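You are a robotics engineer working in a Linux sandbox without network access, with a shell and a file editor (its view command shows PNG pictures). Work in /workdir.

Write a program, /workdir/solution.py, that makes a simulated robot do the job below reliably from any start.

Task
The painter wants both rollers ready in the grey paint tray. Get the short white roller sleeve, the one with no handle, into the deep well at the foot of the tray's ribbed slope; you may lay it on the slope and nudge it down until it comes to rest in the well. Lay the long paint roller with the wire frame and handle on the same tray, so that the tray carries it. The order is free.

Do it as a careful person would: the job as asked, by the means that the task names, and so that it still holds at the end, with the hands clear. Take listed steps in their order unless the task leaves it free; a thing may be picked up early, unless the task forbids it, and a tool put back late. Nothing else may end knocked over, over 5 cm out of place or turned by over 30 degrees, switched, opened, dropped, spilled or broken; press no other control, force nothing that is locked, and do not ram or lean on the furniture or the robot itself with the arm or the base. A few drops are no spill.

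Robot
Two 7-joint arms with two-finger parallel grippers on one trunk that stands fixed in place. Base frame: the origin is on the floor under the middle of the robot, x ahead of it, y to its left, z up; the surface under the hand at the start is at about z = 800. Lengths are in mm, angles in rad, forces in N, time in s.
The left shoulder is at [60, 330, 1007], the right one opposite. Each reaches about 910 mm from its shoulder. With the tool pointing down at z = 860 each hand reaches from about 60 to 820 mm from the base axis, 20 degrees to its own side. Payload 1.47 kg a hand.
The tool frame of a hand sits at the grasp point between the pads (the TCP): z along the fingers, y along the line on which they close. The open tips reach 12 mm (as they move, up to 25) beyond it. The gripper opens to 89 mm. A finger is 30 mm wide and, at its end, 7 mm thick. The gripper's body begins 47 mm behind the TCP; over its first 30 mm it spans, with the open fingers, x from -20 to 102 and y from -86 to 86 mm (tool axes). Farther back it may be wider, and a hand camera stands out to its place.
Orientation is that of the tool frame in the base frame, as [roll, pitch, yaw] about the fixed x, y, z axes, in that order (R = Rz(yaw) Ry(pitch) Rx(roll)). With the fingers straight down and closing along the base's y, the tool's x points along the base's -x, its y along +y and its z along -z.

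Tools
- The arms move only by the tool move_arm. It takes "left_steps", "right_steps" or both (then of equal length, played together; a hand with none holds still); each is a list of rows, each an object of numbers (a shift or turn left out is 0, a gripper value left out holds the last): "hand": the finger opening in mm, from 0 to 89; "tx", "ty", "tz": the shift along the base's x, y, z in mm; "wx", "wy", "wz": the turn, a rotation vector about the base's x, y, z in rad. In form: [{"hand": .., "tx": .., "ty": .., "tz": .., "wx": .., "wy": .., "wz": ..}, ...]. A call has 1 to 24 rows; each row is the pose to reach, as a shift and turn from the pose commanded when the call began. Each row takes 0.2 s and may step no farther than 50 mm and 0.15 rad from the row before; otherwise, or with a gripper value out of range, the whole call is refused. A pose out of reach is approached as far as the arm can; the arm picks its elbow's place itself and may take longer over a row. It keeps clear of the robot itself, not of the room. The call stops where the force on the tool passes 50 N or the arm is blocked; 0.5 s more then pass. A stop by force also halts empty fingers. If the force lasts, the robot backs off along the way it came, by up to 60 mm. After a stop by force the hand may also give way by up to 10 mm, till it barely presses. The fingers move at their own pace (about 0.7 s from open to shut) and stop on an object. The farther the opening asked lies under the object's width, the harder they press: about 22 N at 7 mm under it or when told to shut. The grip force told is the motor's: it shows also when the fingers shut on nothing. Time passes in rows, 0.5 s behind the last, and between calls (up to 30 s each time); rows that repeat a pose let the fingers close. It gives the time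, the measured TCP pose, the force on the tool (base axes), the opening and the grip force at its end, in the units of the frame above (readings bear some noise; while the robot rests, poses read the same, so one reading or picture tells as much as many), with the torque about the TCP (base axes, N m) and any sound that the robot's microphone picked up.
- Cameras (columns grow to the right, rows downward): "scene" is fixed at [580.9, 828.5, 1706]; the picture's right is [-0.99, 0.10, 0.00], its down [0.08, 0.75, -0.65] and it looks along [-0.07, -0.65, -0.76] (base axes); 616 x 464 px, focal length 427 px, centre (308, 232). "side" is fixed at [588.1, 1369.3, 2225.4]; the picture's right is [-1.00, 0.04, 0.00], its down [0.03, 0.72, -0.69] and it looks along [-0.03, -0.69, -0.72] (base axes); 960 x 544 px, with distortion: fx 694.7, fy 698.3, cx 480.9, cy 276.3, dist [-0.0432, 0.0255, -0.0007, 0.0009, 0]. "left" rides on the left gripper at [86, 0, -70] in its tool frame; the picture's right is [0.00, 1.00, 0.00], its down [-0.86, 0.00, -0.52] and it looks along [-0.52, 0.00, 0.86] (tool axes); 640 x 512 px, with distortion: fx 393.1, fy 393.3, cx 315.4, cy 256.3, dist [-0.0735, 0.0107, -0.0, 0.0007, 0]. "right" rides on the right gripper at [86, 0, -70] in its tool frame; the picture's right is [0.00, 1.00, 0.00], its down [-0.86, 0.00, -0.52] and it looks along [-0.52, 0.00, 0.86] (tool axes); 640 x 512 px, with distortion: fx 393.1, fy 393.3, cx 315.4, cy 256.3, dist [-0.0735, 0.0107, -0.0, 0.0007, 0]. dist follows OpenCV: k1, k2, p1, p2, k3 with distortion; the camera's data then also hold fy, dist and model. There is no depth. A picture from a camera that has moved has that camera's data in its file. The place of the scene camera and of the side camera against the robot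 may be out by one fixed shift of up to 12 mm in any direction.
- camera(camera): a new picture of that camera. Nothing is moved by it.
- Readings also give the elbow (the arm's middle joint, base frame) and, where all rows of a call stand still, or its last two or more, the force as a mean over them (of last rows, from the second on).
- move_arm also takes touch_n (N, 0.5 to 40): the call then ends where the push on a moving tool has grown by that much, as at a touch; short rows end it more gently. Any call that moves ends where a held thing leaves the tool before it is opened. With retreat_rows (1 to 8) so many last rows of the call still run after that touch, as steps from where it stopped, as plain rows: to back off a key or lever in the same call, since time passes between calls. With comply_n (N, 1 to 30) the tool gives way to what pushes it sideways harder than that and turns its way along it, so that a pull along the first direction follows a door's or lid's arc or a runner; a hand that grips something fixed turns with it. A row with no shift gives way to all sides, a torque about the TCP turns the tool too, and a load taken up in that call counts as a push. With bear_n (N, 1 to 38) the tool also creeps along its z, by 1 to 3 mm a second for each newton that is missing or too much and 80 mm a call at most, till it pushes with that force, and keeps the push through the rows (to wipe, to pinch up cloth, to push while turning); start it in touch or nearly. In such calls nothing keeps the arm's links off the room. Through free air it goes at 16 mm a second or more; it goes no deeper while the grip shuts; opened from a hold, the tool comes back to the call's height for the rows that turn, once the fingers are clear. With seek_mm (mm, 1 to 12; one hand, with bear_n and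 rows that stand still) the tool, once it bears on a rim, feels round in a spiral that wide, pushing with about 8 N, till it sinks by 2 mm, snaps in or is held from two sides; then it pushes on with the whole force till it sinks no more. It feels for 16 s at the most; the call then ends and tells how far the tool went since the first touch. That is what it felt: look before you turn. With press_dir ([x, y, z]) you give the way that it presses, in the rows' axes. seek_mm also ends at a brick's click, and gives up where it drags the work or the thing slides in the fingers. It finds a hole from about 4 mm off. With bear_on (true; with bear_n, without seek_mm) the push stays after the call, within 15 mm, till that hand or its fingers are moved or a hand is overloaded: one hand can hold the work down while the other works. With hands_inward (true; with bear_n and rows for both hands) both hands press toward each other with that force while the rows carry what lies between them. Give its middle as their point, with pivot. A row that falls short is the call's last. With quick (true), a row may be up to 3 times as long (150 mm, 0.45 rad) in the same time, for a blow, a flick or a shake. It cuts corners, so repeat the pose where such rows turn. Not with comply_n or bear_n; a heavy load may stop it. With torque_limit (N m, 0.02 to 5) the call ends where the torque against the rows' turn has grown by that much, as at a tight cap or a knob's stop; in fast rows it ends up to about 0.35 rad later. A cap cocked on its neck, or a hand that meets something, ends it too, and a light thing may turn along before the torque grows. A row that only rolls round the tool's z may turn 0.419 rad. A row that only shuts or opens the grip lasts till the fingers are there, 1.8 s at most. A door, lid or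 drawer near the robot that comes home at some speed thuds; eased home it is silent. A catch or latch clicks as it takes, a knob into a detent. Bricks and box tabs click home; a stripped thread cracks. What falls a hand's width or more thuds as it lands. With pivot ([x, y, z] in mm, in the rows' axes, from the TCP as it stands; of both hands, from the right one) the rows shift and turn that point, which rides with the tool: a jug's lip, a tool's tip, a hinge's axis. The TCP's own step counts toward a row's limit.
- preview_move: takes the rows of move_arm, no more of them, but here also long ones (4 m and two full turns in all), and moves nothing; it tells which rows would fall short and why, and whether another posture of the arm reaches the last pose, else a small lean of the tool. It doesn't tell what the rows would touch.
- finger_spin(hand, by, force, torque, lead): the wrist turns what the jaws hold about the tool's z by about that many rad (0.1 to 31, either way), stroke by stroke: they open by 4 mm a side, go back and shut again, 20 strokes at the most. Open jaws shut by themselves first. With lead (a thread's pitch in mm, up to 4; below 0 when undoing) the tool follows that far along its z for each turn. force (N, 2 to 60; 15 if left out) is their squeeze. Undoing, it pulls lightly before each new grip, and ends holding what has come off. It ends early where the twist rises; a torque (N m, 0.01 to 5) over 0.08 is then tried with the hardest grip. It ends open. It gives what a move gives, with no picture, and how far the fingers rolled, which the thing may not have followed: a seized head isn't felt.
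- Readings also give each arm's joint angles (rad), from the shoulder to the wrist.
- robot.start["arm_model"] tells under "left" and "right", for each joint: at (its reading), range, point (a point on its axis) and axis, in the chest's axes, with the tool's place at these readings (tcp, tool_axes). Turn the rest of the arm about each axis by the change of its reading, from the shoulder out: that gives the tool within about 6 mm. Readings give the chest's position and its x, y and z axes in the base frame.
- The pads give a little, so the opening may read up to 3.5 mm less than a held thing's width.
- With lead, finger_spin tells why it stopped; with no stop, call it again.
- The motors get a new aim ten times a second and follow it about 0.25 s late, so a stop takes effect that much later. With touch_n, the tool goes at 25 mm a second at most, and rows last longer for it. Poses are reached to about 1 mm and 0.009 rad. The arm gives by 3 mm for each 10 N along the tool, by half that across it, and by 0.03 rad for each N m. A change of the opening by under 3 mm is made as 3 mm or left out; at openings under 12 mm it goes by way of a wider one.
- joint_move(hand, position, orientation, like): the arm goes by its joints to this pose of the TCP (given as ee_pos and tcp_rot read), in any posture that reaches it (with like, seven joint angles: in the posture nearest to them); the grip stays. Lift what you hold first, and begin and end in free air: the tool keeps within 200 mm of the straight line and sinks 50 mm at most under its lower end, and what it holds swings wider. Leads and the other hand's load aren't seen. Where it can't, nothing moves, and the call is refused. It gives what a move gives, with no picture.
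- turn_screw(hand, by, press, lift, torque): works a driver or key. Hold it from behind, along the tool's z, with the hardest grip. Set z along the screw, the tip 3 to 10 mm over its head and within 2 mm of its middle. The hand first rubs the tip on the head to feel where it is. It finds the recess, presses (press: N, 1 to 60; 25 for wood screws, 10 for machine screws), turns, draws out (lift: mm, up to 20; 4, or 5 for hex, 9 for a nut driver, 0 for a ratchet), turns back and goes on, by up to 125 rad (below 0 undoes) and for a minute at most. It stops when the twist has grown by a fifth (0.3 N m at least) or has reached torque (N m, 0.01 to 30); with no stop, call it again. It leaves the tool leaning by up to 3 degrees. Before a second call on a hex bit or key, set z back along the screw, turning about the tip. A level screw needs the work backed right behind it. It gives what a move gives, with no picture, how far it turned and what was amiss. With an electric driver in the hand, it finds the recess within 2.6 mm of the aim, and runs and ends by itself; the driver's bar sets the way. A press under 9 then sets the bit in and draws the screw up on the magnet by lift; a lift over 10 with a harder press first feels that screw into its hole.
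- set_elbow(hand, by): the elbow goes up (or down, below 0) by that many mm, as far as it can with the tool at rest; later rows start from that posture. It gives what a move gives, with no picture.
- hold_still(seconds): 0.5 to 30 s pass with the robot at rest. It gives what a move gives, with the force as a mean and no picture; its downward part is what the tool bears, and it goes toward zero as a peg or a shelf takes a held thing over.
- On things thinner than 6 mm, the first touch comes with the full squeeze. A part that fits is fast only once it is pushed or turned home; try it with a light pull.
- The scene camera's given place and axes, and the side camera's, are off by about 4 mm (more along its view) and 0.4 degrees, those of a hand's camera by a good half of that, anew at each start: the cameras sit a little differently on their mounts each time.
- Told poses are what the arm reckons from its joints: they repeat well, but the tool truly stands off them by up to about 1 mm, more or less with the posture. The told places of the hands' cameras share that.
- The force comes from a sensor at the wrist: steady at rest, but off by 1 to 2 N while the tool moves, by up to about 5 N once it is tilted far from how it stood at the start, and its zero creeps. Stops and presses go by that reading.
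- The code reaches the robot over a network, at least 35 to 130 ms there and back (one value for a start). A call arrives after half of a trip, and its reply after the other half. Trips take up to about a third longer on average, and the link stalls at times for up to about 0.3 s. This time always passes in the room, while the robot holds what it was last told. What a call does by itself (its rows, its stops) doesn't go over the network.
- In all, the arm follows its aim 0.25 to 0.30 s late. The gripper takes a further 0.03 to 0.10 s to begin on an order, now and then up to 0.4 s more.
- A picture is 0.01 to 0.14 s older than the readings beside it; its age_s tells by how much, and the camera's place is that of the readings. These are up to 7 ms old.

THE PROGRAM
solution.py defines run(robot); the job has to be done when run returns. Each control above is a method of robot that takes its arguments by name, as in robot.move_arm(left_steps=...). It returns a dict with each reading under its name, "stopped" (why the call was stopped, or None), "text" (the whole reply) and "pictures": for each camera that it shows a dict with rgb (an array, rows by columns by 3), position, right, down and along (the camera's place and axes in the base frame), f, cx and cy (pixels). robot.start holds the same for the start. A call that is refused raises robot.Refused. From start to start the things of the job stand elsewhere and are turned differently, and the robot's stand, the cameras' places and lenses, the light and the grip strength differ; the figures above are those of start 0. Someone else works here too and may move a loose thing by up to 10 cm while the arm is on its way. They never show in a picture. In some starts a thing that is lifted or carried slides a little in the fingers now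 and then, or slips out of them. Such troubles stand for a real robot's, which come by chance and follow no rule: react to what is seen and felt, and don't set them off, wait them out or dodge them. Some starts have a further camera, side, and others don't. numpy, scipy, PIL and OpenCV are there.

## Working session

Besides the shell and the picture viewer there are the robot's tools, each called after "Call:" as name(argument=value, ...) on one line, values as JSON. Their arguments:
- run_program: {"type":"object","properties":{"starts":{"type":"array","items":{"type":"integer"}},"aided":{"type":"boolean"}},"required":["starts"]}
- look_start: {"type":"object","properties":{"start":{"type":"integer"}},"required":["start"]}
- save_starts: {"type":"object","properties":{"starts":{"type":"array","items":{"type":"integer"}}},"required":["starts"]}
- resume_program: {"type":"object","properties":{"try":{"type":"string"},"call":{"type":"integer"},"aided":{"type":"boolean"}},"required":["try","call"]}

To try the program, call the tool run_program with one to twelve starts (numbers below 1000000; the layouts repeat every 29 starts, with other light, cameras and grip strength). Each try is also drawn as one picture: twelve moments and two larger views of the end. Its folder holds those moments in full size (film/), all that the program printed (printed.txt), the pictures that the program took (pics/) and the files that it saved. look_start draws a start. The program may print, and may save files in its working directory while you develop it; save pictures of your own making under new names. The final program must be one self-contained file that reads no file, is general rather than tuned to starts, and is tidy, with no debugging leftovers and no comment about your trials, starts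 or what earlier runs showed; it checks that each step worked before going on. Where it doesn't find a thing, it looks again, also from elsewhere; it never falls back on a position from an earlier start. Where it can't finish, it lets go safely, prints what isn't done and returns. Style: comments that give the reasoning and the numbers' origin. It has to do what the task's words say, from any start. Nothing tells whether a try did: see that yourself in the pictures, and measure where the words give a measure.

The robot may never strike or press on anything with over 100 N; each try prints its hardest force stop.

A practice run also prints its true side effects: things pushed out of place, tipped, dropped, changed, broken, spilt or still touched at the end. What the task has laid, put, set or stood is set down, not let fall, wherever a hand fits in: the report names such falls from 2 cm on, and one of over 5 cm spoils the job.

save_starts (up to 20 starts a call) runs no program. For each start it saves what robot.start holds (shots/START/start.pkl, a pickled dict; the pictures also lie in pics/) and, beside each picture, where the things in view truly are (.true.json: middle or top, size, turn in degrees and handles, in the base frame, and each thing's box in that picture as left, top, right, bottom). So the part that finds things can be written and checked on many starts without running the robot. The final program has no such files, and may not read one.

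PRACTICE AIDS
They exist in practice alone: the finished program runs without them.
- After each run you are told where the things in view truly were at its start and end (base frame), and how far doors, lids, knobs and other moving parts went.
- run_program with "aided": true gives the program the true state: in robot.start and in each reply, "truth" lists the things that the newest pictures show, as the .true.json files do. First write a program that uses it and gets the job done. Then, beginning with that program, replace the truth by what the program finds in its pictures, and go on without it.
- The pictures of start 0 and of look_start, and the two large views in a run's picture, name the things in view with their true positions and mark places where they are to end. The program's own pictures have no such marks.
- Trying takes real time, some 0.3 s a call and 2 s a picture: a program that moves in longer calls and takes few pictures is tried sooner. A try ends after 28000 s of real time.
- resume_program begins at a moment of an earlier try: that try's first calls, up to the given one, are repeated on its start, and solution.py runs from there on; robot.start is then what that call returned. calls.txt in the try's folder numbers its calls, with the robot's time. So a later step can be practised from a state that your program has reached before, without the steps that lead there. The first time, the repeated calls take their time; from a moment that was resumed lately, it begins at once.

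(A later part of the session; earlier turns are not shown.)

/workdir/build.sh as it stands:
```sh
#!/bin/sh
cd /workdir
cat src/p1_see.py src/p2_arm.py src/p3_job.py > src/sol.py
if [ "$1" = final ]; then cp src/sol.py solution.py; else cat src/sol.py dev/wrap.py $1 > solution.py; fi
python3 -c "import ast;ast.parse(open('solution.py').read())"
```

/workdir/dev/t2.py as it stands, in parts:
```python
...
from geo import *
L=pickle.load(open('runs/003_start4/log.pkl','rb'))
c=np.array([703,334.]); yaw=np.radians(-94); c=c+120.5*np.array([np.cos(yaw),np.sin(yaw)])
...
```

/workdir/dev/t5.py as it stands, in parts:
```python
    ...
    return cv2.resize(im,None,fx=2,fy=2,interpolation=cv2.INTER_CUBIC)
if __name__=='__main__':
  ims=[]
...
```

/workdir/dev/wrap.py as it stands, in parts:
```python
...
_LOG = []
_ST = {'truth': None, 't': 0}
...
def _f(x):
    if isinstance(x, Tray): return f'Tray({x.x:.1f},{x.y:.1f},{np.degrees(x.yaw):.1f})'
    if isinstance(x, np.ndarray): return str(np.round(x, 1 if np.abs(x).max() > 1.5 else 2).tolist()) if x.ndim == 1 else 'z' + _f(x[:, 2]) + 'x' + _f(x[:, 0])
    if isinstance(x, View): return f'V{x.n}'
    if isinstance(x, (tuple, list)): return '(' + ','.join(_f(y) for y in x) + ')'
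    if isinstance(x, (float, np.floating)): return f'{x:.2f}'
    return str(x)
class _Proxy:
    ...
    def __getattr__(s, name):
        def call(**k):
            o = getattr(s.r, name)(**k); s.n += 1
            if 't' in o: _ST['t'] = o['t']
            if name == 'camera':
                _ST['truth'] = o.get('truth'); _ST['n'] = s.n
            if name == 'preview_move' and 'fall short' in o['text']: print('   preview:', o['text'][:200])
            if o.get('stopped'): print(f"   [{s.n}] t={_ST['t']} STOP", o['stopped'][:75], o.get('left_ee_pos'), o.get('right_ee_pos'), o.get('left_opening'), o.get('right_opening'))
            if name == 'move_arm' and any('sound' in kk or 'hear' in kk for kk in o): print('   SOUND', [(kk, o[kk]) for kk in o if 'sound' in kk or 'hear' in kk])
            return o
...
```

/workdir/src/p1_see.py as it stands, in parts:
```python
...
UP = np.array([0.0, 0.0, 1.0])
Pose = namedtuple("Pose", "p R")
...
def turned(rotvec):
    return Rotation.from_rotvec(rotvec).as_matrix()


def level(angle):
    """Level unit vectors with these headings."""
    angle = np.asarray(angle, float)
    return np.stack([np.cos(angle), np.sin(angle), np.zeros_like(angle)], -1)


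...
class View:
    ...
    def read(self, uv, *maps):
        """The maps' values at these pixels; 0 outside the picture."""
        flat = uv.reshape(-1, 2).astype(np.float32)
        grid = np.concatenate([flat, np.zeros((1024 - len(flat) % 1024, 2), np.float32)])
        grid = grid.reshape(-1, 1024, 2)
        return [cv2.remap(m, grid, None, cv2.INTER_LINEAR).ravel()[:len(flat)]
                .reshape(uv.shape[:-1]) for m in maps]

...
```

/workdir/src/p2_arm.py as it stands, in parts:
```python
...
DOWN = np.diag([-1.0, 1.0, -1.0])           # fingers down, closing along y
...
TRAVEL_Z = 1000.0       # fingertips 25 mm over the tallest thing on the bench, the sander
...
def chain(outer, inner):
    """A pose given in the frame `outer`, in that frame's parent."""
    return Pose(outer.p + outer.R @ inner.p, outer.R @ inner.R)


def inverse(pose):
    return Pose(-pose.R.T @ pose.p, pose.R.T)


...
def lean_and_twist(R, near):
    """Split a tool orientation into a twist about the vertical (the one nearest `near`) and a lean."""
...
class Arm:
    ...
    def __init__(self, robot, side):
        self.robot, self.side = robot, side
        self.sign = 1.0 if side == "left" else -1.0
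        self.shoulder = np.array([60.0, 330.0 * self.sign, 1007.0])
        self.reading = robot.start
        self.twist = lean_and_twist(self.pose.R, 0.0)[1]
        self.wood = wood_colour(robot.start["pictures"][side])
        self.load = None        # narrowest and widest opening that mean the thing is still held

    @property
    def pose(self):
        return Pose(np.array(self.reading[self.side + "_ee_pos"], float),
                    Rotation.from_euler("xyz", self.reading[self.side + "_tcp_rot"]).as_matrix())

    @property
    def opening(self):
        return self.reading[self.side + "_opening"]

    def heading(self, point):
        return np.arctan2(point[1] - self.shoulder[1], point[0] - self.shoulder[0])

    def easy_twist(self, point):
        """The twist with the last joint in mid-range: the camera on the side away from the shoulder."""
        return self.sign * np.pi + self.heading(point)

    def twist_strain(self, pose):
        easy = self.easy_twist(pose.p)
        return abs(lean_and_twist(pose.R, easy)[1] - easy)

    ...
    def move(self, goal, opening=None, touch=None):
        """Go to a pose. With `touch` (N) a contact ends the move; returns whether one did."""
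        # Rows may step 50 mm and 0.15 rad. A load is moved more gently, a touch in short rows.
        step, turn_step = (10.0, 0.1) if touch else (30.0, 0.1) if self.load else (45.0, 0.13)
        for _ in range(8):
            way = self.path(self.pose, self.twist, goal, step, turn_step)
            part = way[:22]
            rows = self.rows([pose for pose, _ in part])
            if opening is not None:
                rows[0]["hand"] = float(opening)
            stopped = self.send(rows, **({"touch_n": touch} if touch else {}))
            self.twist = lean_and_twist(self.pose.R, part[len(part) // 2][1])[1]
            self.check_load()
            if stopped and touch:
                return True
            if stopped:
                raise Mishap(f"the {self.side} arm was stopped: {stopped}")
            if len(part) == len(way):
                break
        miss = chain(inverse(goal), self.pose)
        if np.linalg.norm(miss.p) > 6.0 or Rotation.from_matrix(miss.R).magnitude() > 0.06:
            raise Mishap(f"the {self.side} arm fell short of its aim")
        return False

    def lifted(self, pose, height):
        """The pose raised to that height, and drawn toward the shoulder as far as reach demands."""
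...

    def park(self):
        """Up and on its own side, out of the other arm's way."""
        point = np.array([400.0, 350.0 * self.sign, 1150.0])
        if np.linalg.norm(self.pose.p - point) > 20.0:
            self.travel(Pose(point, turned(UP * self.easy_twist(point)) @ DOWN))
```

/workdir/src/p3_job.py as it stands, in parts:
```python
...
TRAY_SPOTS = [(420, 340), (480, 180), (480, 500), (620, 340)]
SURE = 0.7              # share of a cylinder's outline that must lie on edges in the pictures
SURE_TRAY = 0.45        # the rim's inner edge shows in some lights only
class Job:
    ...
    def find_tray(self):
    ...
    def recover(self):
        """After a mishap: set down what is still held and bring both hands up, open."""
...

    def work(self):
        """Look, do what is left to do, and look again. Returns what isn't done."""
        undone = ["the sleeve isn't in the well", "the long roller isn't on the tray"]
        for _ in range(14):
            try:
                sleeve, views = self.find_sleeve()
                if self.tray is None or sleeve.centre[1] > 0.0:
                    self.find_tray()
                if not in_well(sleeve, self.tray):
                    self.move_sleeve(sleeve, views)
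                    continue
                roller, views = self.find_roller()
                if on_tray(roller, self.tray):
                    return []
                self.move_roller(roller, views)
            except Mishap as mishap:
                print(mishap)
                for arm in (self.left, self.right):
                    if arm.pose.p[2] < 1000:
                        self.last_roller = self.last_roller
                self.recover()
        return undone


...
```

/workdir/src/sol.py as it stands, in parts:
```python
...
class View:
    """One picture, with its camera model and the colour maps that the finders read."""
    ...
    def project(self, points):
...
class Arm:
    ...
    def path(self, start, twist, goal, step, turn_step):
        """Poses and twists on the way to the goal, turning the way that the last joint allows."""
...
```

```bash
cd /workdir; python3 - <<'E'
import pickle, numpy as np
for i in range(40):
    s=pickle.load(open(f'shots/{i}/start.pkl','rb'))
    print(i,s['left_ee_pos'],np.round(s['left_joint angles'],1).tolist(),s['right_ee_pos'],np.round(s['right_joint angles'],1).tolist(), s['left_tcp_rot'][2], [round(a[2]) for a in (s['arm_model']['left']['axis'][6], s['arm_model']['right']['axis'][6])], s['chest position'], s['arm_model']['left']['point'][0])
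E
```

```text
0 [376.1, 269.4, 1121.3] [1.2, -0.7, -0.6, 2.0, -0.4, 1.7, -2.5] [389.5, -41.0, 1054.0] [0.7, -0.1, 0.1, 1.9, 0.0, 1.3, -2.4] -3.138 [1, -1] [0.0, -0.1, 1007.0] [60.0, 330.0, 0.0]
1 [366.5, 388.4, 1095.3] [-0.8, -0.6, 0.4, 2.2, 0.2, 1.6, 2.7] [390.3, 35.1, 1106.5] [0.8, 0.1, 0.1, 1.6, -0.0, 1.5, -2.3] -3.14 [1, -1] [-0.1, 0.1, 1007.1] [60.0, 330.0, 0.0]
2 [388.0, 357.8, 1088.2] [-0.7, -0.6, 0.5, 2.2, 0.3, 1.5, 2.8] [390.5, -32.5, 1060.2] [0.7, -0.1, 0.1, 1.9, 0.0, 1.4, -2.4] -3.14 [1, -1] [0.2, 0.0, 1006.9] [60.0, 330.0, 0.0]
3 [415.7, 420.0, 1106.3] [-0.6, -0.4, 0.3, 2.0, 0.1, 1.5, 2.8] [391.5, -9.0, 1127.0] [0.7, -0.0, 0.1, 1.6, 0.0, 1.6, -2.4] -3.14 [1, -1] [0.2, -0.1, 1006.9] [60.0, 330.0, 0.0]
4 [344.3, 309.2, 1104.1] [1.0, -0.8, -0.5, 2.2, -0.4, 1.7, -2.6] [510.0, -85.8, 1053.4] [0.1, 0.1, 0.4, 1.7, -0.1, 1.4, -2.6] -3.142 [1, -1] [-0.1, -0.0, 1007.1] [60.0, 330.0, 0.0]
5 [418.6, 198.1, 1043.2] [1.4, -0.5, -0.8, 2.1, -0.4, 1.4, -2.4] [378.5, -101.2, 1123.4] [0.9, -0.3, -0.2, 1.9, -0.1, 1.5, -2.5] -3.142 [1, -1] [-0.0, 0.1, 1007.1] [60.0, 330.0, 0.0]
6 [408.7, 217.4, 1069.9] [1.0, -0.5, -0.5, 2.1, -0.2, 1.4, -2.6] [386.3, -64.3, 1118.5] [0.6, -0.2, 0.0, 1.8, 0.0, 1.5, -2.5] 3.141 [1, -1] [0.0, 0.0, 1007.1] [60.0, 330.0, 0.0]
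7 [394.6, 241.9, 1040.9] [1.4, -0.8, -0.8, 2.2, -0.5, 1.5, -2.3] [375.5, -111.2, 1134.9] [1.0, -0.3, -0.3, 1.9, -0.1, 1.6, -2.4] -3.138 [1, -1] [0.1, -0.1, 1006.8] [60.0, 330.0, 0.0]
8 [446.7, 355.8, 1067.5] [1.4, 1.1, -2.2, 2.0, 0.9, 1.9, 2.3] [460.7, -43.7, 1119.9] [0.5, 0.1, 0.2, 1.5, -0.0, 1.6, -2.5] 3.142 [1, -1] [-0.0, 0.1, 1007.0] [60.0, 330.0, 0.0]
9 [358.2, 158.0, 1118.6] [1.1, -0.5, -0.4, 2.0, -0.2, 1.6, -2.4] [380.5, -92.1, 1080.1] [0.8, -0.3, -0.1, 2.0, -0.0, 1.4, -2.5] -3.142 [1, -1] [-0.0, -0.0, 1006.9] [60.0, 330.0, 0.0]
10 [399.3, 394.5, 1121.4] [-0.7, -0.5, 0.4, 2.0, 0.2, 1.6, 2.8] [388.2, -49.1, 1058.3] [0.6, -0.2, 0.1, 2.0, 0.0, 1.3, -2.4] -3.136 [1, -1] [0.1, -0.1, 1006.9] [60.0, 330.0, 0.0]
11 [392.5, 402.5, 1113.2] [-0.7, -0.5, 0.4, 2.0, 0.2, 1.6, 2.7] [387.4, -56.0, 1093.3] [0.6, -0.2, 0.1, 1.9, 0.0, 1.4, -2.5] -3.141 [1, -1] [0.0, 0.1, 1007.0] [60.0, 330.0, 0.0]
12 [379.1, 265.3, 1140.9] [1.2, -0.7, -0.6, 2.0, -0.4, 1.7, -2.5] [438.1, -147.6, 1061.1] [1.3, -0.3, -0.7, 2.0, -0.2, 1.4, -2.5] 3.141 [1, -1] [0.1, 0.1, 1006.9] [60.0, 330.0, 0.0]
13 [402.7, 345.5, 1079.9] [1.3, -0.9, -0.8, 2.1, -0.6, 1.7, -2.5] [463.1, -15.6, 1082.5] [0.5, 0.1, 0.2, 1.6, -0.0, 1.5, -2.5] 3.142 [1, -1] [-0.1, -0.2, 1007.2] [60.0, 330.0, 0.0]
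14 [424.7, 323.5, 1068.4] [0.9, -0.5, -0.7, 2.1, -0.3, 1.5, -2.8] [381.2, -87.4, 1096.0] [0.8, -0.3, -0.1, 1.9, -0.0, 1.5, -2.5] -3.141 [1, -1] [-0.2, -0.2, 1007.0] [60.0, 330.0, 0.0]
15 [334.8, 202.9, 1119.3] [1.2, -0.7, -0.5, 2.1, -0.3, 1.6, -2.4] [386.4, -64.4, 1061.5] [0.7, -0.2, 0.0, 2.0, 0.0, 1.4, -2.5] -3.141 [1, -1] [-0.0, 0.1, 1007.0] [60.0, 330.0, 0.0]
16 [335.8, 318.4, 1125.5] [1.1, -0.9, -0.6, 2.1, -0.4, 1.8, -2.5] [390.0, -38.0, 1091.2] [0.6, -0.1, 0.1, 1.8, 0.0, 1.4, -2.4] -3.14 [1, -1] [0.0, 0.1, 1007.0] [60.0, 330.0, 0.0]
17 [459.6, 429.7, 1034.0] [-1.3, -0.4, 0.9, 2.1, 0.3, 1.3, 2.6] [461.1, -29.1, 1138.1] [0.4, 0.1, 0.2, 1.4, -0.0, 1.6, -2.5] -3.14 [1, -1] [0.1, 0.1, 1007.1] [60.0, 330.0, 0.0]
18 [338.4, 315.8, 1143.5] [1.4, -1.0, -0.6, 2.0, -0.6, 2.0, -2.3] [462.7, 8.1, 1069.0] [0.5, 0.2, 0.2, 1.6, -0.0, 1.4, -2.4] 3.141 [1, -1] [-0.0, -0.1, 1006.8] [60.0, 330.0, 0.0]
19 [363.0, 287.8, 1091.6] [1.4, -1.0, -0.7, 2.2, -0.6, 1.8, -2.3] [380.0, -94.6, 1062.0] [0.8, -0.3, -0.2, 2.1, -0.1, 1.4, -2.5] -3.142 [1, -1] [-0.1, -0.0, 1007.0] [60.0, 330.0, 0.0]
20 [323.1, 221.6, 1138.8] [1.1, -0.7, -0.4, 2.1, -0.3, 1.7, -2.4] [384.9, -75.7, 1111.6] [0.6, -0.2, 0.0, 1.9, 0.0, 1.5, -2.5] 3.142 [1, -1] [0.1, 0.0, 1007.2] [60.0, 330.0, 0.0]
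21 [411.9, 450.5, 1068.2] [-0.7, -0.4, 0.3, 2.1, 0.1, 1.4, 2.7] [462.7, -19.1, 1097.7] [0.5, 0.1, 0.2, 1.5, -0.0, 1.5, -2.5] -3.142 [1, -1] [-0.0, 0.1, 1007.0] [60.0, 330.0, 0.0]
22 [360.1, 153.7, 1106.0] [1.1, -0.5, -0.4, 2.1, -0.2, 1.5, -2.4] [358.0, -158.4, 1088.5] [1.1, -0.5, -0.4, 2.1, -0.2, 1.5, -2.4] 3.141 [1, -1] [-0.0, 0.1, 1007.1] [60.0, 330.0, 0.0]
23 [400.3, 232.0, 1093.2] [1.2, -0.6, -0.7, 2.1, -0.3, 1.5, -2.5] [376.3, -109.0, 1084.0] [0.9, -0.3, -0.3, 2.0, -0.1, 1.4, -2.4] 3.141 [1, -1] [0.1, -0.1, 1007.1] [60.0, 330.0, 0.0]
24 [442.4, 318.9, 1049.5] [1.1, -0.6, -0.9, 2.1, -0.4, 1.4, -2.7] [461.8, -23.9, 1096.4] [0.4, 0.1, 0.2, 1.6, -0.0, 1.5, -2.5] 3.141 [1, -1] [-0.0, 0.0, 1006.8] [60.0, 330.0, 0.0]
25 [425.2, 311.8, 1062.3] [1.1, -0.6, -0.8, 2.1, -0.4, 1.5, -2.7] [384.8, -74.2, 1111.8] [0.7, -0.2, -0.0, 1.8, -0.0, 1.5, -2.5] -3.141 [1, -1] [-0.1, 0.1, 1006.8] [60.0, 330.0, 0.0]
26 [385.0, 419.5, 1090.2] [-1.8, -1.0, 0.8, 2.1, 0.7, 1.8, 2.1] [319.2, -28.8, 1135.2] [0.8, -0.2, 0.1, 1.8, 0.0, 1.6, -2.3] 3.142 [1, -1] [0.0, -0.1, 1007.0] [60.0, 330.0, 0.0]
27 [340.8, 192.5, 1132.5] [1.1, -0.6, -0.4, 2.0, -0.2, 1.7, -2.4] [443.9, -131.3, 1038.9] [0.9, -0.2, -0.4, 2.0, -0.1, 1.3, -2.6] -3.142 [1, -1] [-0.0, -0.1, 1007.0] [60.0, 330.0, 0.0]
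28 [326.6, 216.0, 1142.7] [1.2, -0.7, -0.5, 2.0, -0.3, 1.7, -2.4] [378.7, -98.7, 1102.9] [0.8, -0.3, -0.2, 1.9, -0.0, 1.5, -2.5] -3.141 [1, -1] [-0.1, -0.2, 1006.9] [60.0, 330.0, 0.0]
29 [489.8, 423.1, 1073.7] [-1.0, -0.2, 0.7, 1.9, 0.1, 1.4, 2.8] [462.1, -25.9, 1067.7] [0.5, 0.1, 0.2, 1.7, -0.0, 1.4, -2.5] -3.142 [1, -1] [-0.2, -0.0, 1006.9] [60.0, 330.0, 0.0]
30 [403.8, 349.6, 1041.7] [-1.0, -0.7, 0.7, 2.2, 0.4, 1.4, 2.7] [461.8, -32.1, 1110.3] [0.4, 0.1, 0.2, 1.5, -0.0, 1.5, -2.5] -3.141 [1, -1] [-0.3, -0.1, 1007.0] [60.0, 330.0, 0.0]
31 [369.3, 279.5, 1098.2] [0.8, -0.6, -0.5, 2.2, -0.3, 1.6, -2.7] [462.8, -14.1, 1086.7] [0.5, 0.1, 0.2, 1.6, -0.0, 1.5, -2.5] 3.142 [1, -1] [0.0, -0.1, 1007.0] [60.0, 330.0, 0.0]
32 [409.3, 503.8, 1120.6] [-0.7, -0.3, 0.2, 1.9, 0.1, 1.5, 2.6] [318.8, 33.7, 1140.2] [0.8, -0.1, 0.1, 1.6, 0.0, 1.6, -2.2] -3.141 [1, -1] [-0.0, 0.2, 1007.0] [60.0, 330.0, 0.0]
33 [379.2, 386.3, 1110.5] [-0.7, -0.6, 0.4, 2.1, 0.2, 1.6, 2.8] [390.0, -31.5, 1099.4] [0.7, -0.1, 0.1, 1.8, 0.0, 1.5, -2.4] -3.14 [1, -1] [-0.1, -0.1, 1007.1] [60.0, 330.0, 0.0]
34 [351.2, 173.0, 1132.9] [1.2, -0.6, -0.5, 2.0, -0.2, 1.6, -2.4] [374.7, -114.3, 1069.8] [0.9, -0.3, -0.3, 2.1, -0.1, 1.4, -2.4] 3.142 [1, -1] [-0.1, 0.1, 1006.9] [60.0, 330.0, 0.0]
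35 [408.3, 310.7, 1065.2] [1.1, -0.7, -0.8, 2.2, -0.5, 1.5, -2.6] [378.4, -101.0, 1101.0] [0.9, -0.3, -0.2, 2.0, -0.1, 1.5, -2.4] 3.142 [1, -1] [0.0, 0.1, 1007.0] [60.0, 330.0, 0.0]
36 [429.2, 333.2, 1058.7] [1.1, -0.6, -0.8, 2.1, -0.4, 1.5, -2.7] [370.3, -126.4, 1133.4] [1.0, -0.4, -0.3, 1.9, -0.1, 1.6, -2.5] -3.138 [1, -1] [0.0, -0.1, 1007.1] [60.0, 330.0, 0.0]
37 [508.9, 392.5, 1068.3] [-1.5, -0.3, 1.2, 1.8, 0.3, 1.4, 2.7] [457.0, -72.9, 1134.9] [0.5, 0.0, 0.1, 1.5, 0.0, 1.6, -2.6] -3.142 [1, -1] [-0.1, 0.0, 1007.1] [60.0, 330.0, 0.0]
38 [412.8, 208.6, 1082.8] [0.7, -0.4, -0.3, 2.1, -0.1, 1.4, -2.7] [429.3, -173.4, 1050.8] [1.5, -0.5, -0.9, 2.1, -0.4, 1.4, -2.4] 3.142 [1, -1] [-0.2, 0.1, 1007.1] [60.0, 330.0, 0.0]
39 [458.3, 448.1, 1036.6] [-1.3, -0.4, 0.9, 2.1, 0.3, 1.3, 2.6] [388.2, -51.1, 1058.5] [0.6, -0.2, 0.1, 2.0, 0.0, 1.4, -2.4] 3.14 [1, -1] [-0.2, -0.1, 1007.0] [60.0, 330.0, 0.0]
```

```bash
cd /workdir; python3 - <<'E'
import re
p=open('src/p2_arm.py').read()
p=p.replace("""        self.twist = lean_and_twist(self.pose.R, 0.0)[1]
""","")
p=p.replace('''    def twist_strain(self, pose):''','''    @property
    def twist(self):
        """The last joint turns nearly a full circle: its reading tells which lap the tool is on."""
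        joint = self.reading[self.side + "_joint angles"][6]
        return lean_and_twist(self.pose.R, self.easy_twist(self.pose.p) + self.sign * joint)[1]

    def twist_strain(self, pose):''')
p=p.replace("""            self.twist = lean_and_twist(self.pose.R, part[len(part) // 2][1])[1]
""","")
i=p.index("    def park(self):")
p=p[:i]+'''    def park(self):
        """Up and on its own side, out of the other arm's way, with the elbow up and the wrist unwound."""
        point = np.array([420.0, 360.0 * self.sign, 1150.0])
        pose = Pose(point, turned(UP * self.easy_twist(point)) @ DOWN)
        if np.linalg.norm(self.pose.p - point) < 20.0:
            return
        if self.pose.p[2] < TRAVEL_Z + 40.0:
            self.move(self.lifted(self.pose, TRAVEL_Z + 50.0))      # a joint move may sag by 50 mm
        try:
            self.reading = self.robot.joint_move(
                hand=self.side, position=point.tolist(), like=[0.0, -0.4, 0.0, 1.9, 0.0, 1.6, 0.0],
                orientation=Rotation.from_matrix(pose.R).as_euler("xyz").tolist())
        except self.robot.Refused:
            self.move(pose)
'''
open('src/p2_arm.py','w').write(p)

p=open('src/p3_job.py').read()
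i=p.index("    def work(self):")
p=p[:i]+'''    def see_to(self, find, is_done, move, rounds):
        """Look for a thing and move it, until it is seen in its place. Returns whether it is."""
        for _ in range(rounds):
            try:
                thing, views = find()
                if self.tray is None or np.linalg.norm(thing.centre[:2] - self.tray[:2]) < 260.0:
                    self.find_tray()
                if is_done(thing, self.tray):
                    return True
                move(thing, views)
            except Mishap as mishap:
                print(mishap)
                self.recover()
        return False

    def park(self):
        for arm in (self.right, self.left):
            try:
                arm.park()
            except Mishap as mishap:
                print(mishap)


def run(robot):
    job = Job(robot)
    job.park()
    # The sleeve comes first, as the long roller's handle will bridge the well.
    sleeve_done = job.see_to(job.find_sleeve, in_well, job.move_sleeve, ROUNDS)
    roller_done = job.see_to(job.find_roller, on_tray, job.move_roller, ROUNDS)
    if sleeve_done:
        sleeve_done = job.see_to(job.find_sleeve, in_well, lambda *_: None, 2)
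    job.park()
    if not sleeve_done:
        print("Not done: the sleeve isn't seen in the tray's well.")
    if not roller_done:
        print("Not done: the long roller isn't seen on the tray.")
    if sleeve_done and roller_done:
        print("Both rollers are in the tray.")
'''
p=p.replace("SURE = 0.7 ","ROUNDS = 4\nSURE = 0.7 ")
open('src/p3_job.py','w').write(p)
p=open('dev/wrap.py').read()
p=p.replace("            if o.get('stopped'):","            if name == 'joint_move': print(f'   [{s.n}] t={_ST[\"t\"]} joint_move', k['hand'], o[k['hand'] + '_joint angles'])\n            if name == 'move_arm' and 'out of reach' in o['text']: print(f'   [{s.n}]', [l for l in o['text'].split('\\n') if 'out of reach' in l or 'joint angles' in l])\n            if o.get('stopped'):")
open('dev/wrap.py','w').write(p)
E
./build.sh
```

```text
(no output)
```

Call:
run_program(starts=[1], aided=true)

```text
start 1: the program ran to its end; ended at 159 s after 100 calls; force stops 0; side effects: none; picture: runs/008_start1/film.png
truly, at the start (base frame, mm): roller sleeve middle [683.0, -295.0, 850.0], turned -13.0 degrees; paint tray top [424.0, 534.0, 804.0], turned -87.0 degrees; paint roller middle [784.0, 341.0, 829.0], turned -94.0 degrees; paint tray middle [430.0, 429.0, 832.0], turned -87.0 degrees; paint brush middle [388.0, 58.0, 806.0], turned -85.0 degrees; dusting brush middle [388.0, -20.0, 806.0], turned -94.0 degrees; primer pot middle [590.0, 149.0, 840.0], turned -90.0 degrees; shelf board middle [490.0, -161.0, 809.0], turned -88.0 degrees; paint can middle [580.0, 690.0, 864.0], turned -90.0 degrees
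truly, at the end (base frame, mm): roller sleeve middle [360.0, 535.0, 824.0], turned 93.0 degrees; paint tray top [425.0, 534.0, 804.0], turned -87.0 degrees; paint roller middle [422.0, 480.0, 882.0], turned -87.0 degrees; paint tray middle [431.0, 429.0, 833.0], turned -87.0 degrees; battery pack middle [430.0, -430.0, 926.0], turned -82.0 degrees; palm sander middle [430.0, -430.0, 851.0], turned -82.0 degrees; shelf board middle [490.0, -161.0, 809.0], turned -88.0 degrees; sealant gun middle [435.0, -658.0, 817.0], turned 90.0 degrees; primer pot middle [590.0, 149.0, 840.0], turned -90.0 degrees
truly, parts that move: palm sander pack lock turns from 0 (shut) to 90 (open) degrees: 0 at the start, 0 to 0 on the way, 0 at the end; sander switch turns from -9 (shut) to 9 (open) degrees: -9 at the start, -9 to -9 on the way, -9 at the end
13.0])) 1.5s
  search_bench (V11,V12) ((0.88,([357.2, 536.0, 821.5],[1.0, 0.02, -0.0]))) next ((0.54,[329.0, 536.0, 833.0]),(0.51,[330.0, 499.0, 842.0])) 0.6s
   [51] t=80.0 joint_move right [-0.051, -0.353, -0.026, 1.868, -0.007, 1.628, 0.005]
  search_tray V13(0.96,Tray(431.5,430.7,-87.0)) 0.6s
  search_bench (V14,V15) ((0.99,([783.6, 222.3, 830.3],[-1.0, 0.06, -0.0]))) next ((0.99,[784.0, 222.0, 831.0]),(0.49,[538.0, 381.0, 842.0])) 3.7s
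  search_bench (V16,V17) ((0.96,([783.4, 221.7, 830.6],[-1.0, 0.06, -0.01]))) next ((0.96,[783.0, 222.0, 831.0]),(0.49,[817.0, 219.0, 833.0])) 0.6s
  find_handle (0.72,([783.4, 221.7, 830.6],[-1.0, 0.06, -0.01],[0.06, 1.0, -0.07],5.14)) 0.1s
  choose left(0.24,([782.5, 221.8, 834.5],z[0.24, -0.02, -0.97]x[0.97, -0.06, 0.24]),80.00,(50.00,62.00)) 1.6s
  take ([783.3, 221.3, 829.6],[-1.0, 0.07, -0.02]) open 57.6 20.1s
   V19 [73] t=117.2 truth sleeve[359, 535, 824]y93t90 roller[423, 430, 988]y-87t7 tray[430, 429, 832]y-87t0
  observe V19(0.66,Tray(428.5,425.0,-87.2))Tray(431.5,430.7,-87.0) 18.3s
in hand [(np.float64(1.0), np.float64(0.6071428571428571))] [3.64071184 7.35143623 1.24504095] [-0.02599468  0.99917857 -0.03108798]
   [75] t=121.8 STOP stopped in row 6 (left hand): the force on the tool changed by as much as w [433.6, 360.4, 872.5] [601.6, 58.3, 1138.4] 57.6 88.7
  set_down ([433.3, 360.7, 871.9],z[0.21, 0.12, -0.97]x[0.98, 0.03, 0.21]) 13.9s
   [78] t=127.4 joint_move right [-0.035, -0.358, -0.04, 1.871, -0.01, 1.625, 0.009]
   V20 [81] t=131.0 truth sleeve[360, 535, 824]y93t90 roller[422, 480, 882]y-87t6 tray[431, 429, 833]y-87t0
  search_bench (V20,V21) ((0.71,([442.9, 287.7, 844.4],[1.0, 0.06, 0.02]))) next ((0.70,[428.0, 300.0, 813.0]),(0.66,[445.0, 288.0, 850.0])) 4.0s
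  search_bench (V22,V23) ((0.98,([435.5, 361.1, 869.6],[1.0, 0.06, 0.0]))) next ((0.72,[424.0, 360.0, 871.0]),(0.69,[449.0, 362.0, 870.0])) 1.9s
  find_handle (0.73,([435.5, 361.1, 869.6],[1.0, 0.06, 0.0],[-0.06, 1.0, 0.0],-5.20)) 0.1s
  search_tray V24(0.91,Tray(432.1,430.4,-87.0)) 0.4s
  search_bench (V25,V26) ((0.87,([357.5, 536.4, 824.1],[1.0, 0.02, 0.02]))) next ((0.62,[332.0, 534.0, 836.0]),(0.54,[331.0, 536.0, 829.0])) 1.3s
  search_bench (V27,V28) ((0.87,([358.0, 536.0, 823.4],[1.0, 0.02, 0.03]))) next ((0.56,[330.0, 536.0, 833.0]),(0.50,[339.0, 541.0, 815.0])) 0.6s
  search_tray V29(0.94,Tray(432.3,430.0,-86.9)) 0.4s
   [100] t=159.4 joint_move left [-0.038, -0.354, -0.03, 1.868, -0.014, 1.627, 0.012]
Both rollers are in the tray.
```

```bash
cd /workdir; cat runs/008_start1/printed.txt | head -30
```

```text
   [1] t=3.6 joint_move right [-0.038, -0.356, -0.037, 1.869, -0.009, 1.628, 0.009]
   [2] t=7.4 joint_move left [-0.049, -0.354, -0.028, 1.869, -0.007, 1.627, 0.003]
   V0 [4] t=9.8 truth sleeve[683, -295, 850]y-13t0 roller[784, 341, 829]y-94t0 tray[430, 429, 832]y-87t0
  search_bench (V0,V1) ((0.92,([683.1, -292.2, 849.8],[-0.0, -0.01, 1.0]))) next ((0.47,[838.0, -716.0, 809.0]),(0.47,[839.0, -715.0, 811.0])) 1.2s
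  search_bench (V2,V3) ((0.93,([682.2, -292.5, 847.0],[-0.0, 0.0, 1.0]))) next ((0.27,[795.0, -332.0, 818.0]),(0.25,[818.0, -334.0, 808.0])) 0.3s
  search_tray V4(0.93,Tray(431.7,430.7,-87.0)) 0.6s
  choose right(0.00,([682.1, -292.4, 882.0],z[0.0, -0.0, -1.0]x[1.0, 0.06, 0.0]),74.00,(24.00,44.00)) 1.5s
  take ([682.1, -293.4, 847.8],[0.0, 0.0, 1.0]) open 32.5 17.8s
   V6 [25] t=41.4 truth sleeve[540, -60, 968]y68t45 roller[784, 341, 829]y-94t0 tray[430, 429, 832]y-87t0
  sleeve_in_hand right([1.0, -0.0, 33.3],[-0.0, 0.0, 1.0])->([-14.6, -0.0, 58.0],[0.02, 0.0, 1.0]) 1.3s
   V7 [35] t=58.7 truth sleeve[356, 527, 975]y-83t89 roller[784, 341, 829]y-94t0 tray[430, 429, 832]y-87t0
  observe V7(0.89,Tray(427.5,426.3,-86.8))Tray(431.7,430.7,-87.0) 8.0s
  sleeve_in_hand left([-20.8, 0.1, 6.8],[1.0, 0.0, -0.0])->([-20.8, 0.1, 6.8],[1.0, 0.0, -0.0]) 1.6s
   [39] t=64.9 STOP stopped in row 8 (left hand): the force on the tool changed by as much as w [402.2, 529.4, 828.8] [602.5, 57.3, 1139.1] 32.0 88.4
  set_down ([402.3, 529.3, 830.8],z[-0.0, -0.0, -1.0]x[1.0, 0.05, -0.0]) 16.0s
   V9 [44] t=70.4 truth sleeve[359, 535, 824]y93t90 roller[784, 341, 829]y-94t0 tray[430, 429, 832]y-87t0
  search_bench (V9,V10) ((0.88,([358.3, 537.6, 820.2],[1.0, 0.04, -0.04]))) next ((0.86,[358.0, 538.0, 820.0]),(0.54,[361.0, 540.0, 813.0])) 1.5s
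  search_bench (V11,V12) ((0.88,([357.2, 536.0, 821.5],[1.0, 0.02, -0.0]))) next ((0.54,[329.0, 536.0, 833.0]),(0.51,[330.0, 499.0, 842.0])) 0.6s
   [51] t=80.0 joint_move right [-0.051, -0.353, -0.026, 1.868, -0.007, 1.628, 0.005]
  search_tray V13(0.96,Tray(431.5,430.7,-87.0)) 0.6s
  search_bench (V14,V15) ((0.99,([783.6, 222.3, 830.3],[-1.0, 0.06, -0.0]))) next ((0.99,[784.0, 222.0, 831.0]),(0.49,[538.0, 381.0, 842.0])) 3.7s
  search_bench (V16,V17) ((0.96,([783.4, 221.7, 830.6],[-1.0, 0.06, -0.01]))) next ((0.96,[783.0, 222.0, 831.0]),(0.49,[817.0, 219.0, 833.0])) 0.6s
  find_handle (0.72,([783.4, 221.7, 830.6],[-1.0, 0.06, -0.01],[0.06, 1.0, -0.07],5.14)) 0.1s
  choose left(0.24,([782.5, 221.8, 834.5],z[0.24, -0.02, -0.97]x[0.97, -0.06, 0.24]),80.00,(50.00,62.00)) 1.6s
  take ([783.3, 221.3, 829.6],[-1.0, 0.07, -0.02]) open 57.6 20.1s
   V19 [73] t=117.2 truth sleeve[359, 535, 824]y93t90 roller[423, 430, 988]y-87t7 tray[430, 429, 832]y-87t0
  observe V19(0.66,Tray(428.5,425.0,-87.2))Tray(431.5,430.7,-87.0) 18.3s
in hand [(np.float64(1.0), np.float64(0.6071428571428571))] [3.64071184 7.35143623 1.24504095] [-0.02599468  0.99917857 -0.03108798]
   [75] t=121.8 STOP stopped in row 6 (left hand): the force on the tool changed by as much as w [433.6, 360.4, 872.5] [601.6, 58.3, 1138.4] 57.6 88.7
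  set_down ([433.3, 360.7, 871.9],z[0.21, 0.12, -0.97]x[0.98, 0.03, 0.21]) 13.9s
```

View /workdir/runs/008_start1/film.png

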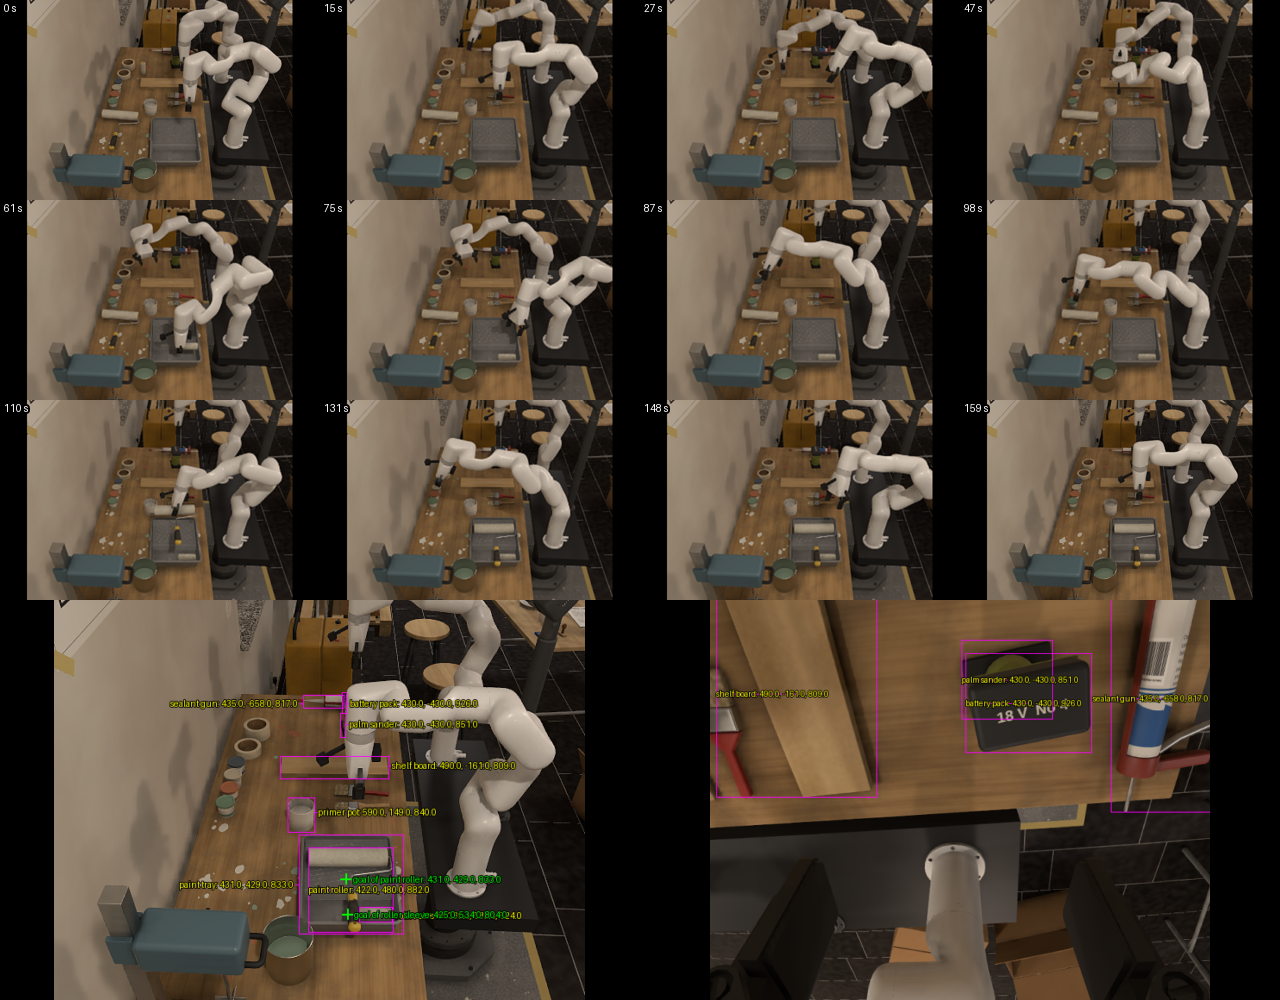

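```bash
cd /workdir; cat > dev/lv.py <<'E'
"""load logged views: python3 dev/lv.py run out.png ncols i j k"""
import sys, pickle, cv2, numpy as np
sys.path.insert(0,'/workdir/src'); 
import sol
from sol import *
def load(run):
    import glob
    d=glob.glob(f'/workdir/runs/{int(run):03d}_*')[0]
    return pickle.load(open(d+'/log.pkl','rb'))
def view(e):
    p=dict(e['pic']); p['rgb']=cv2.imdecode(p['rgb'],1)
    return View(p,e['wood'],e['hidden'])
def truth(e,name):
    for t in e['truth'] or []:
        if t['name']==name and 'centre' in t: return t
def draw(im,v,pts,col):
    for u in v.project(pts): 
        if np.all(np.abs(u)<3000): cv2.circle(im,(int(round(u[0])),int(round(u[1]))),1,col,-1)
def bgr(v,gain=1.4): return np.clip(v.picture['rgb'][:,:,::-1]*gain,0,255).astype(np.uint8).copy()
def montage(ims,n,out):
    while len(ims)%n: ims.append(np.zeros_like(ims[0]))
    cv2.imwrite(out,np.vstack([np.hstack(ims[i:i+n]) for i in range(0,len(ims),n)]))
if __name__=='__main__':
    L=load(sys.argv[1]); ims=[]
    for i in sys.argv[4:]:
        v=view(L[int(i)]); im=bgr(v); cv2.putText(im,'V'+i,(5,20),0,0.7,(0,255,0),2)
        cs,_=cv2.findContours((v.clear<0.5).astype(np.uint8),0,1); cv2.drawContours(im,cs,-1,(0,0,255),1)
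        ims.append(im)
    montage(ims,int(sys.argv[3]),sys.argv[2])
E
python3 dev/lv.py 8 /tmp/a.png 2 6 7 8 19
```

```text
(no output)
```

View /tmp/a.png

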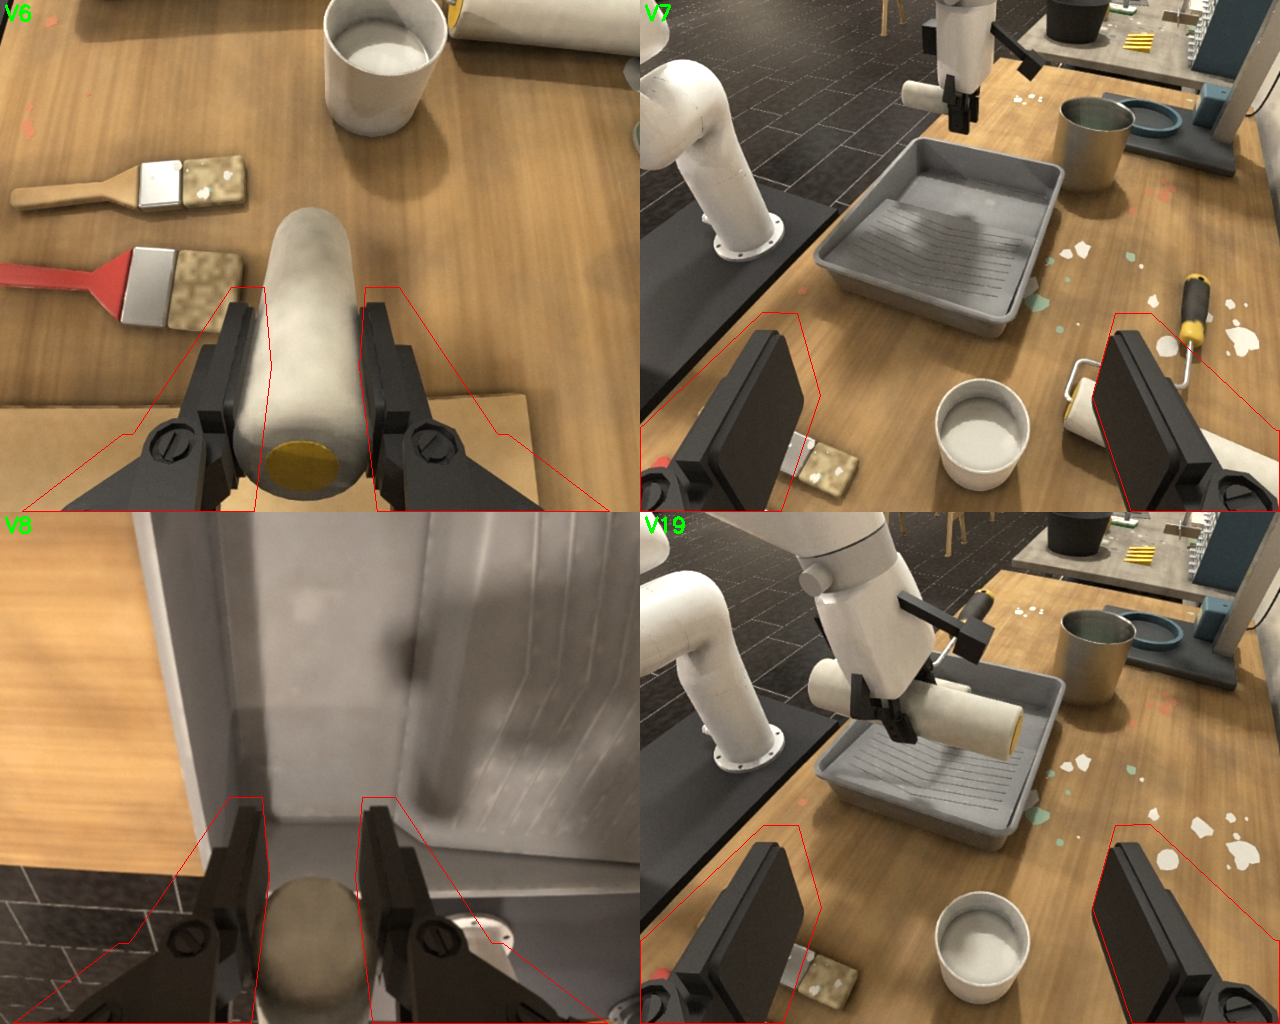

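```bash
cd /workdir; cat > dev/x_nohand.py <<'E'
def _true_in(arm, name):
    for t in _ST['truth'] or []:
        if t['name'] == name and 'centre' in t:
            c = np.array(t['centre'], float)
            if name == 'paint roller':
                u = level(np.radians(t['yaw'])); c = c + 120.5 * u + 6 * np.cross(UP, u)
            return _f(inverse(arm.pose).R @ (c - arm.pose.p)) + f" yaw {t['yaw']} tilt {t['tilt']}"
def _sih(arm, held):
    arm.view()
    if arm.side == 'right': _JOB[0].left.view()
    print('  INHAND', arm.side, _f(held.centre), 'true', _true_in(arm, 'roller sleeve'), 'nominal tilt', round(np.degrees(np.arccos(abs((arm.pose.R @ held.axis)[2])))))
    _LOG[-1]['held'] = (tuple(arm.pose), tuple(held), arm.opening)
    return held
Job.sleeve_in_hand = staticmethod(_sih)
def _rih(self, view, held):
    f = chain(self.left.pose, held)
    print('  INHAND roller', _f(held.p), 'true', _true_in(self.left, 'paint roller'), 'nominal yaw', round(np.degrees(np.arctan2(-f.R[1, 0], -f.R[0, 0]))))
    _LOG[-1]['held'] = (tuple(self.left.pose), tuple(held), self.left.opening)
    return held
Job.roller_in_hand = _rih
_JOB = []
_ji = Job.__init__
def _ji2(self, robot): _ji(self, robot); _JOB.append(self)
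Job.__init__ = _ji2
E
./build.sh dev/x_nohand.py
```

```text
(no output)
```

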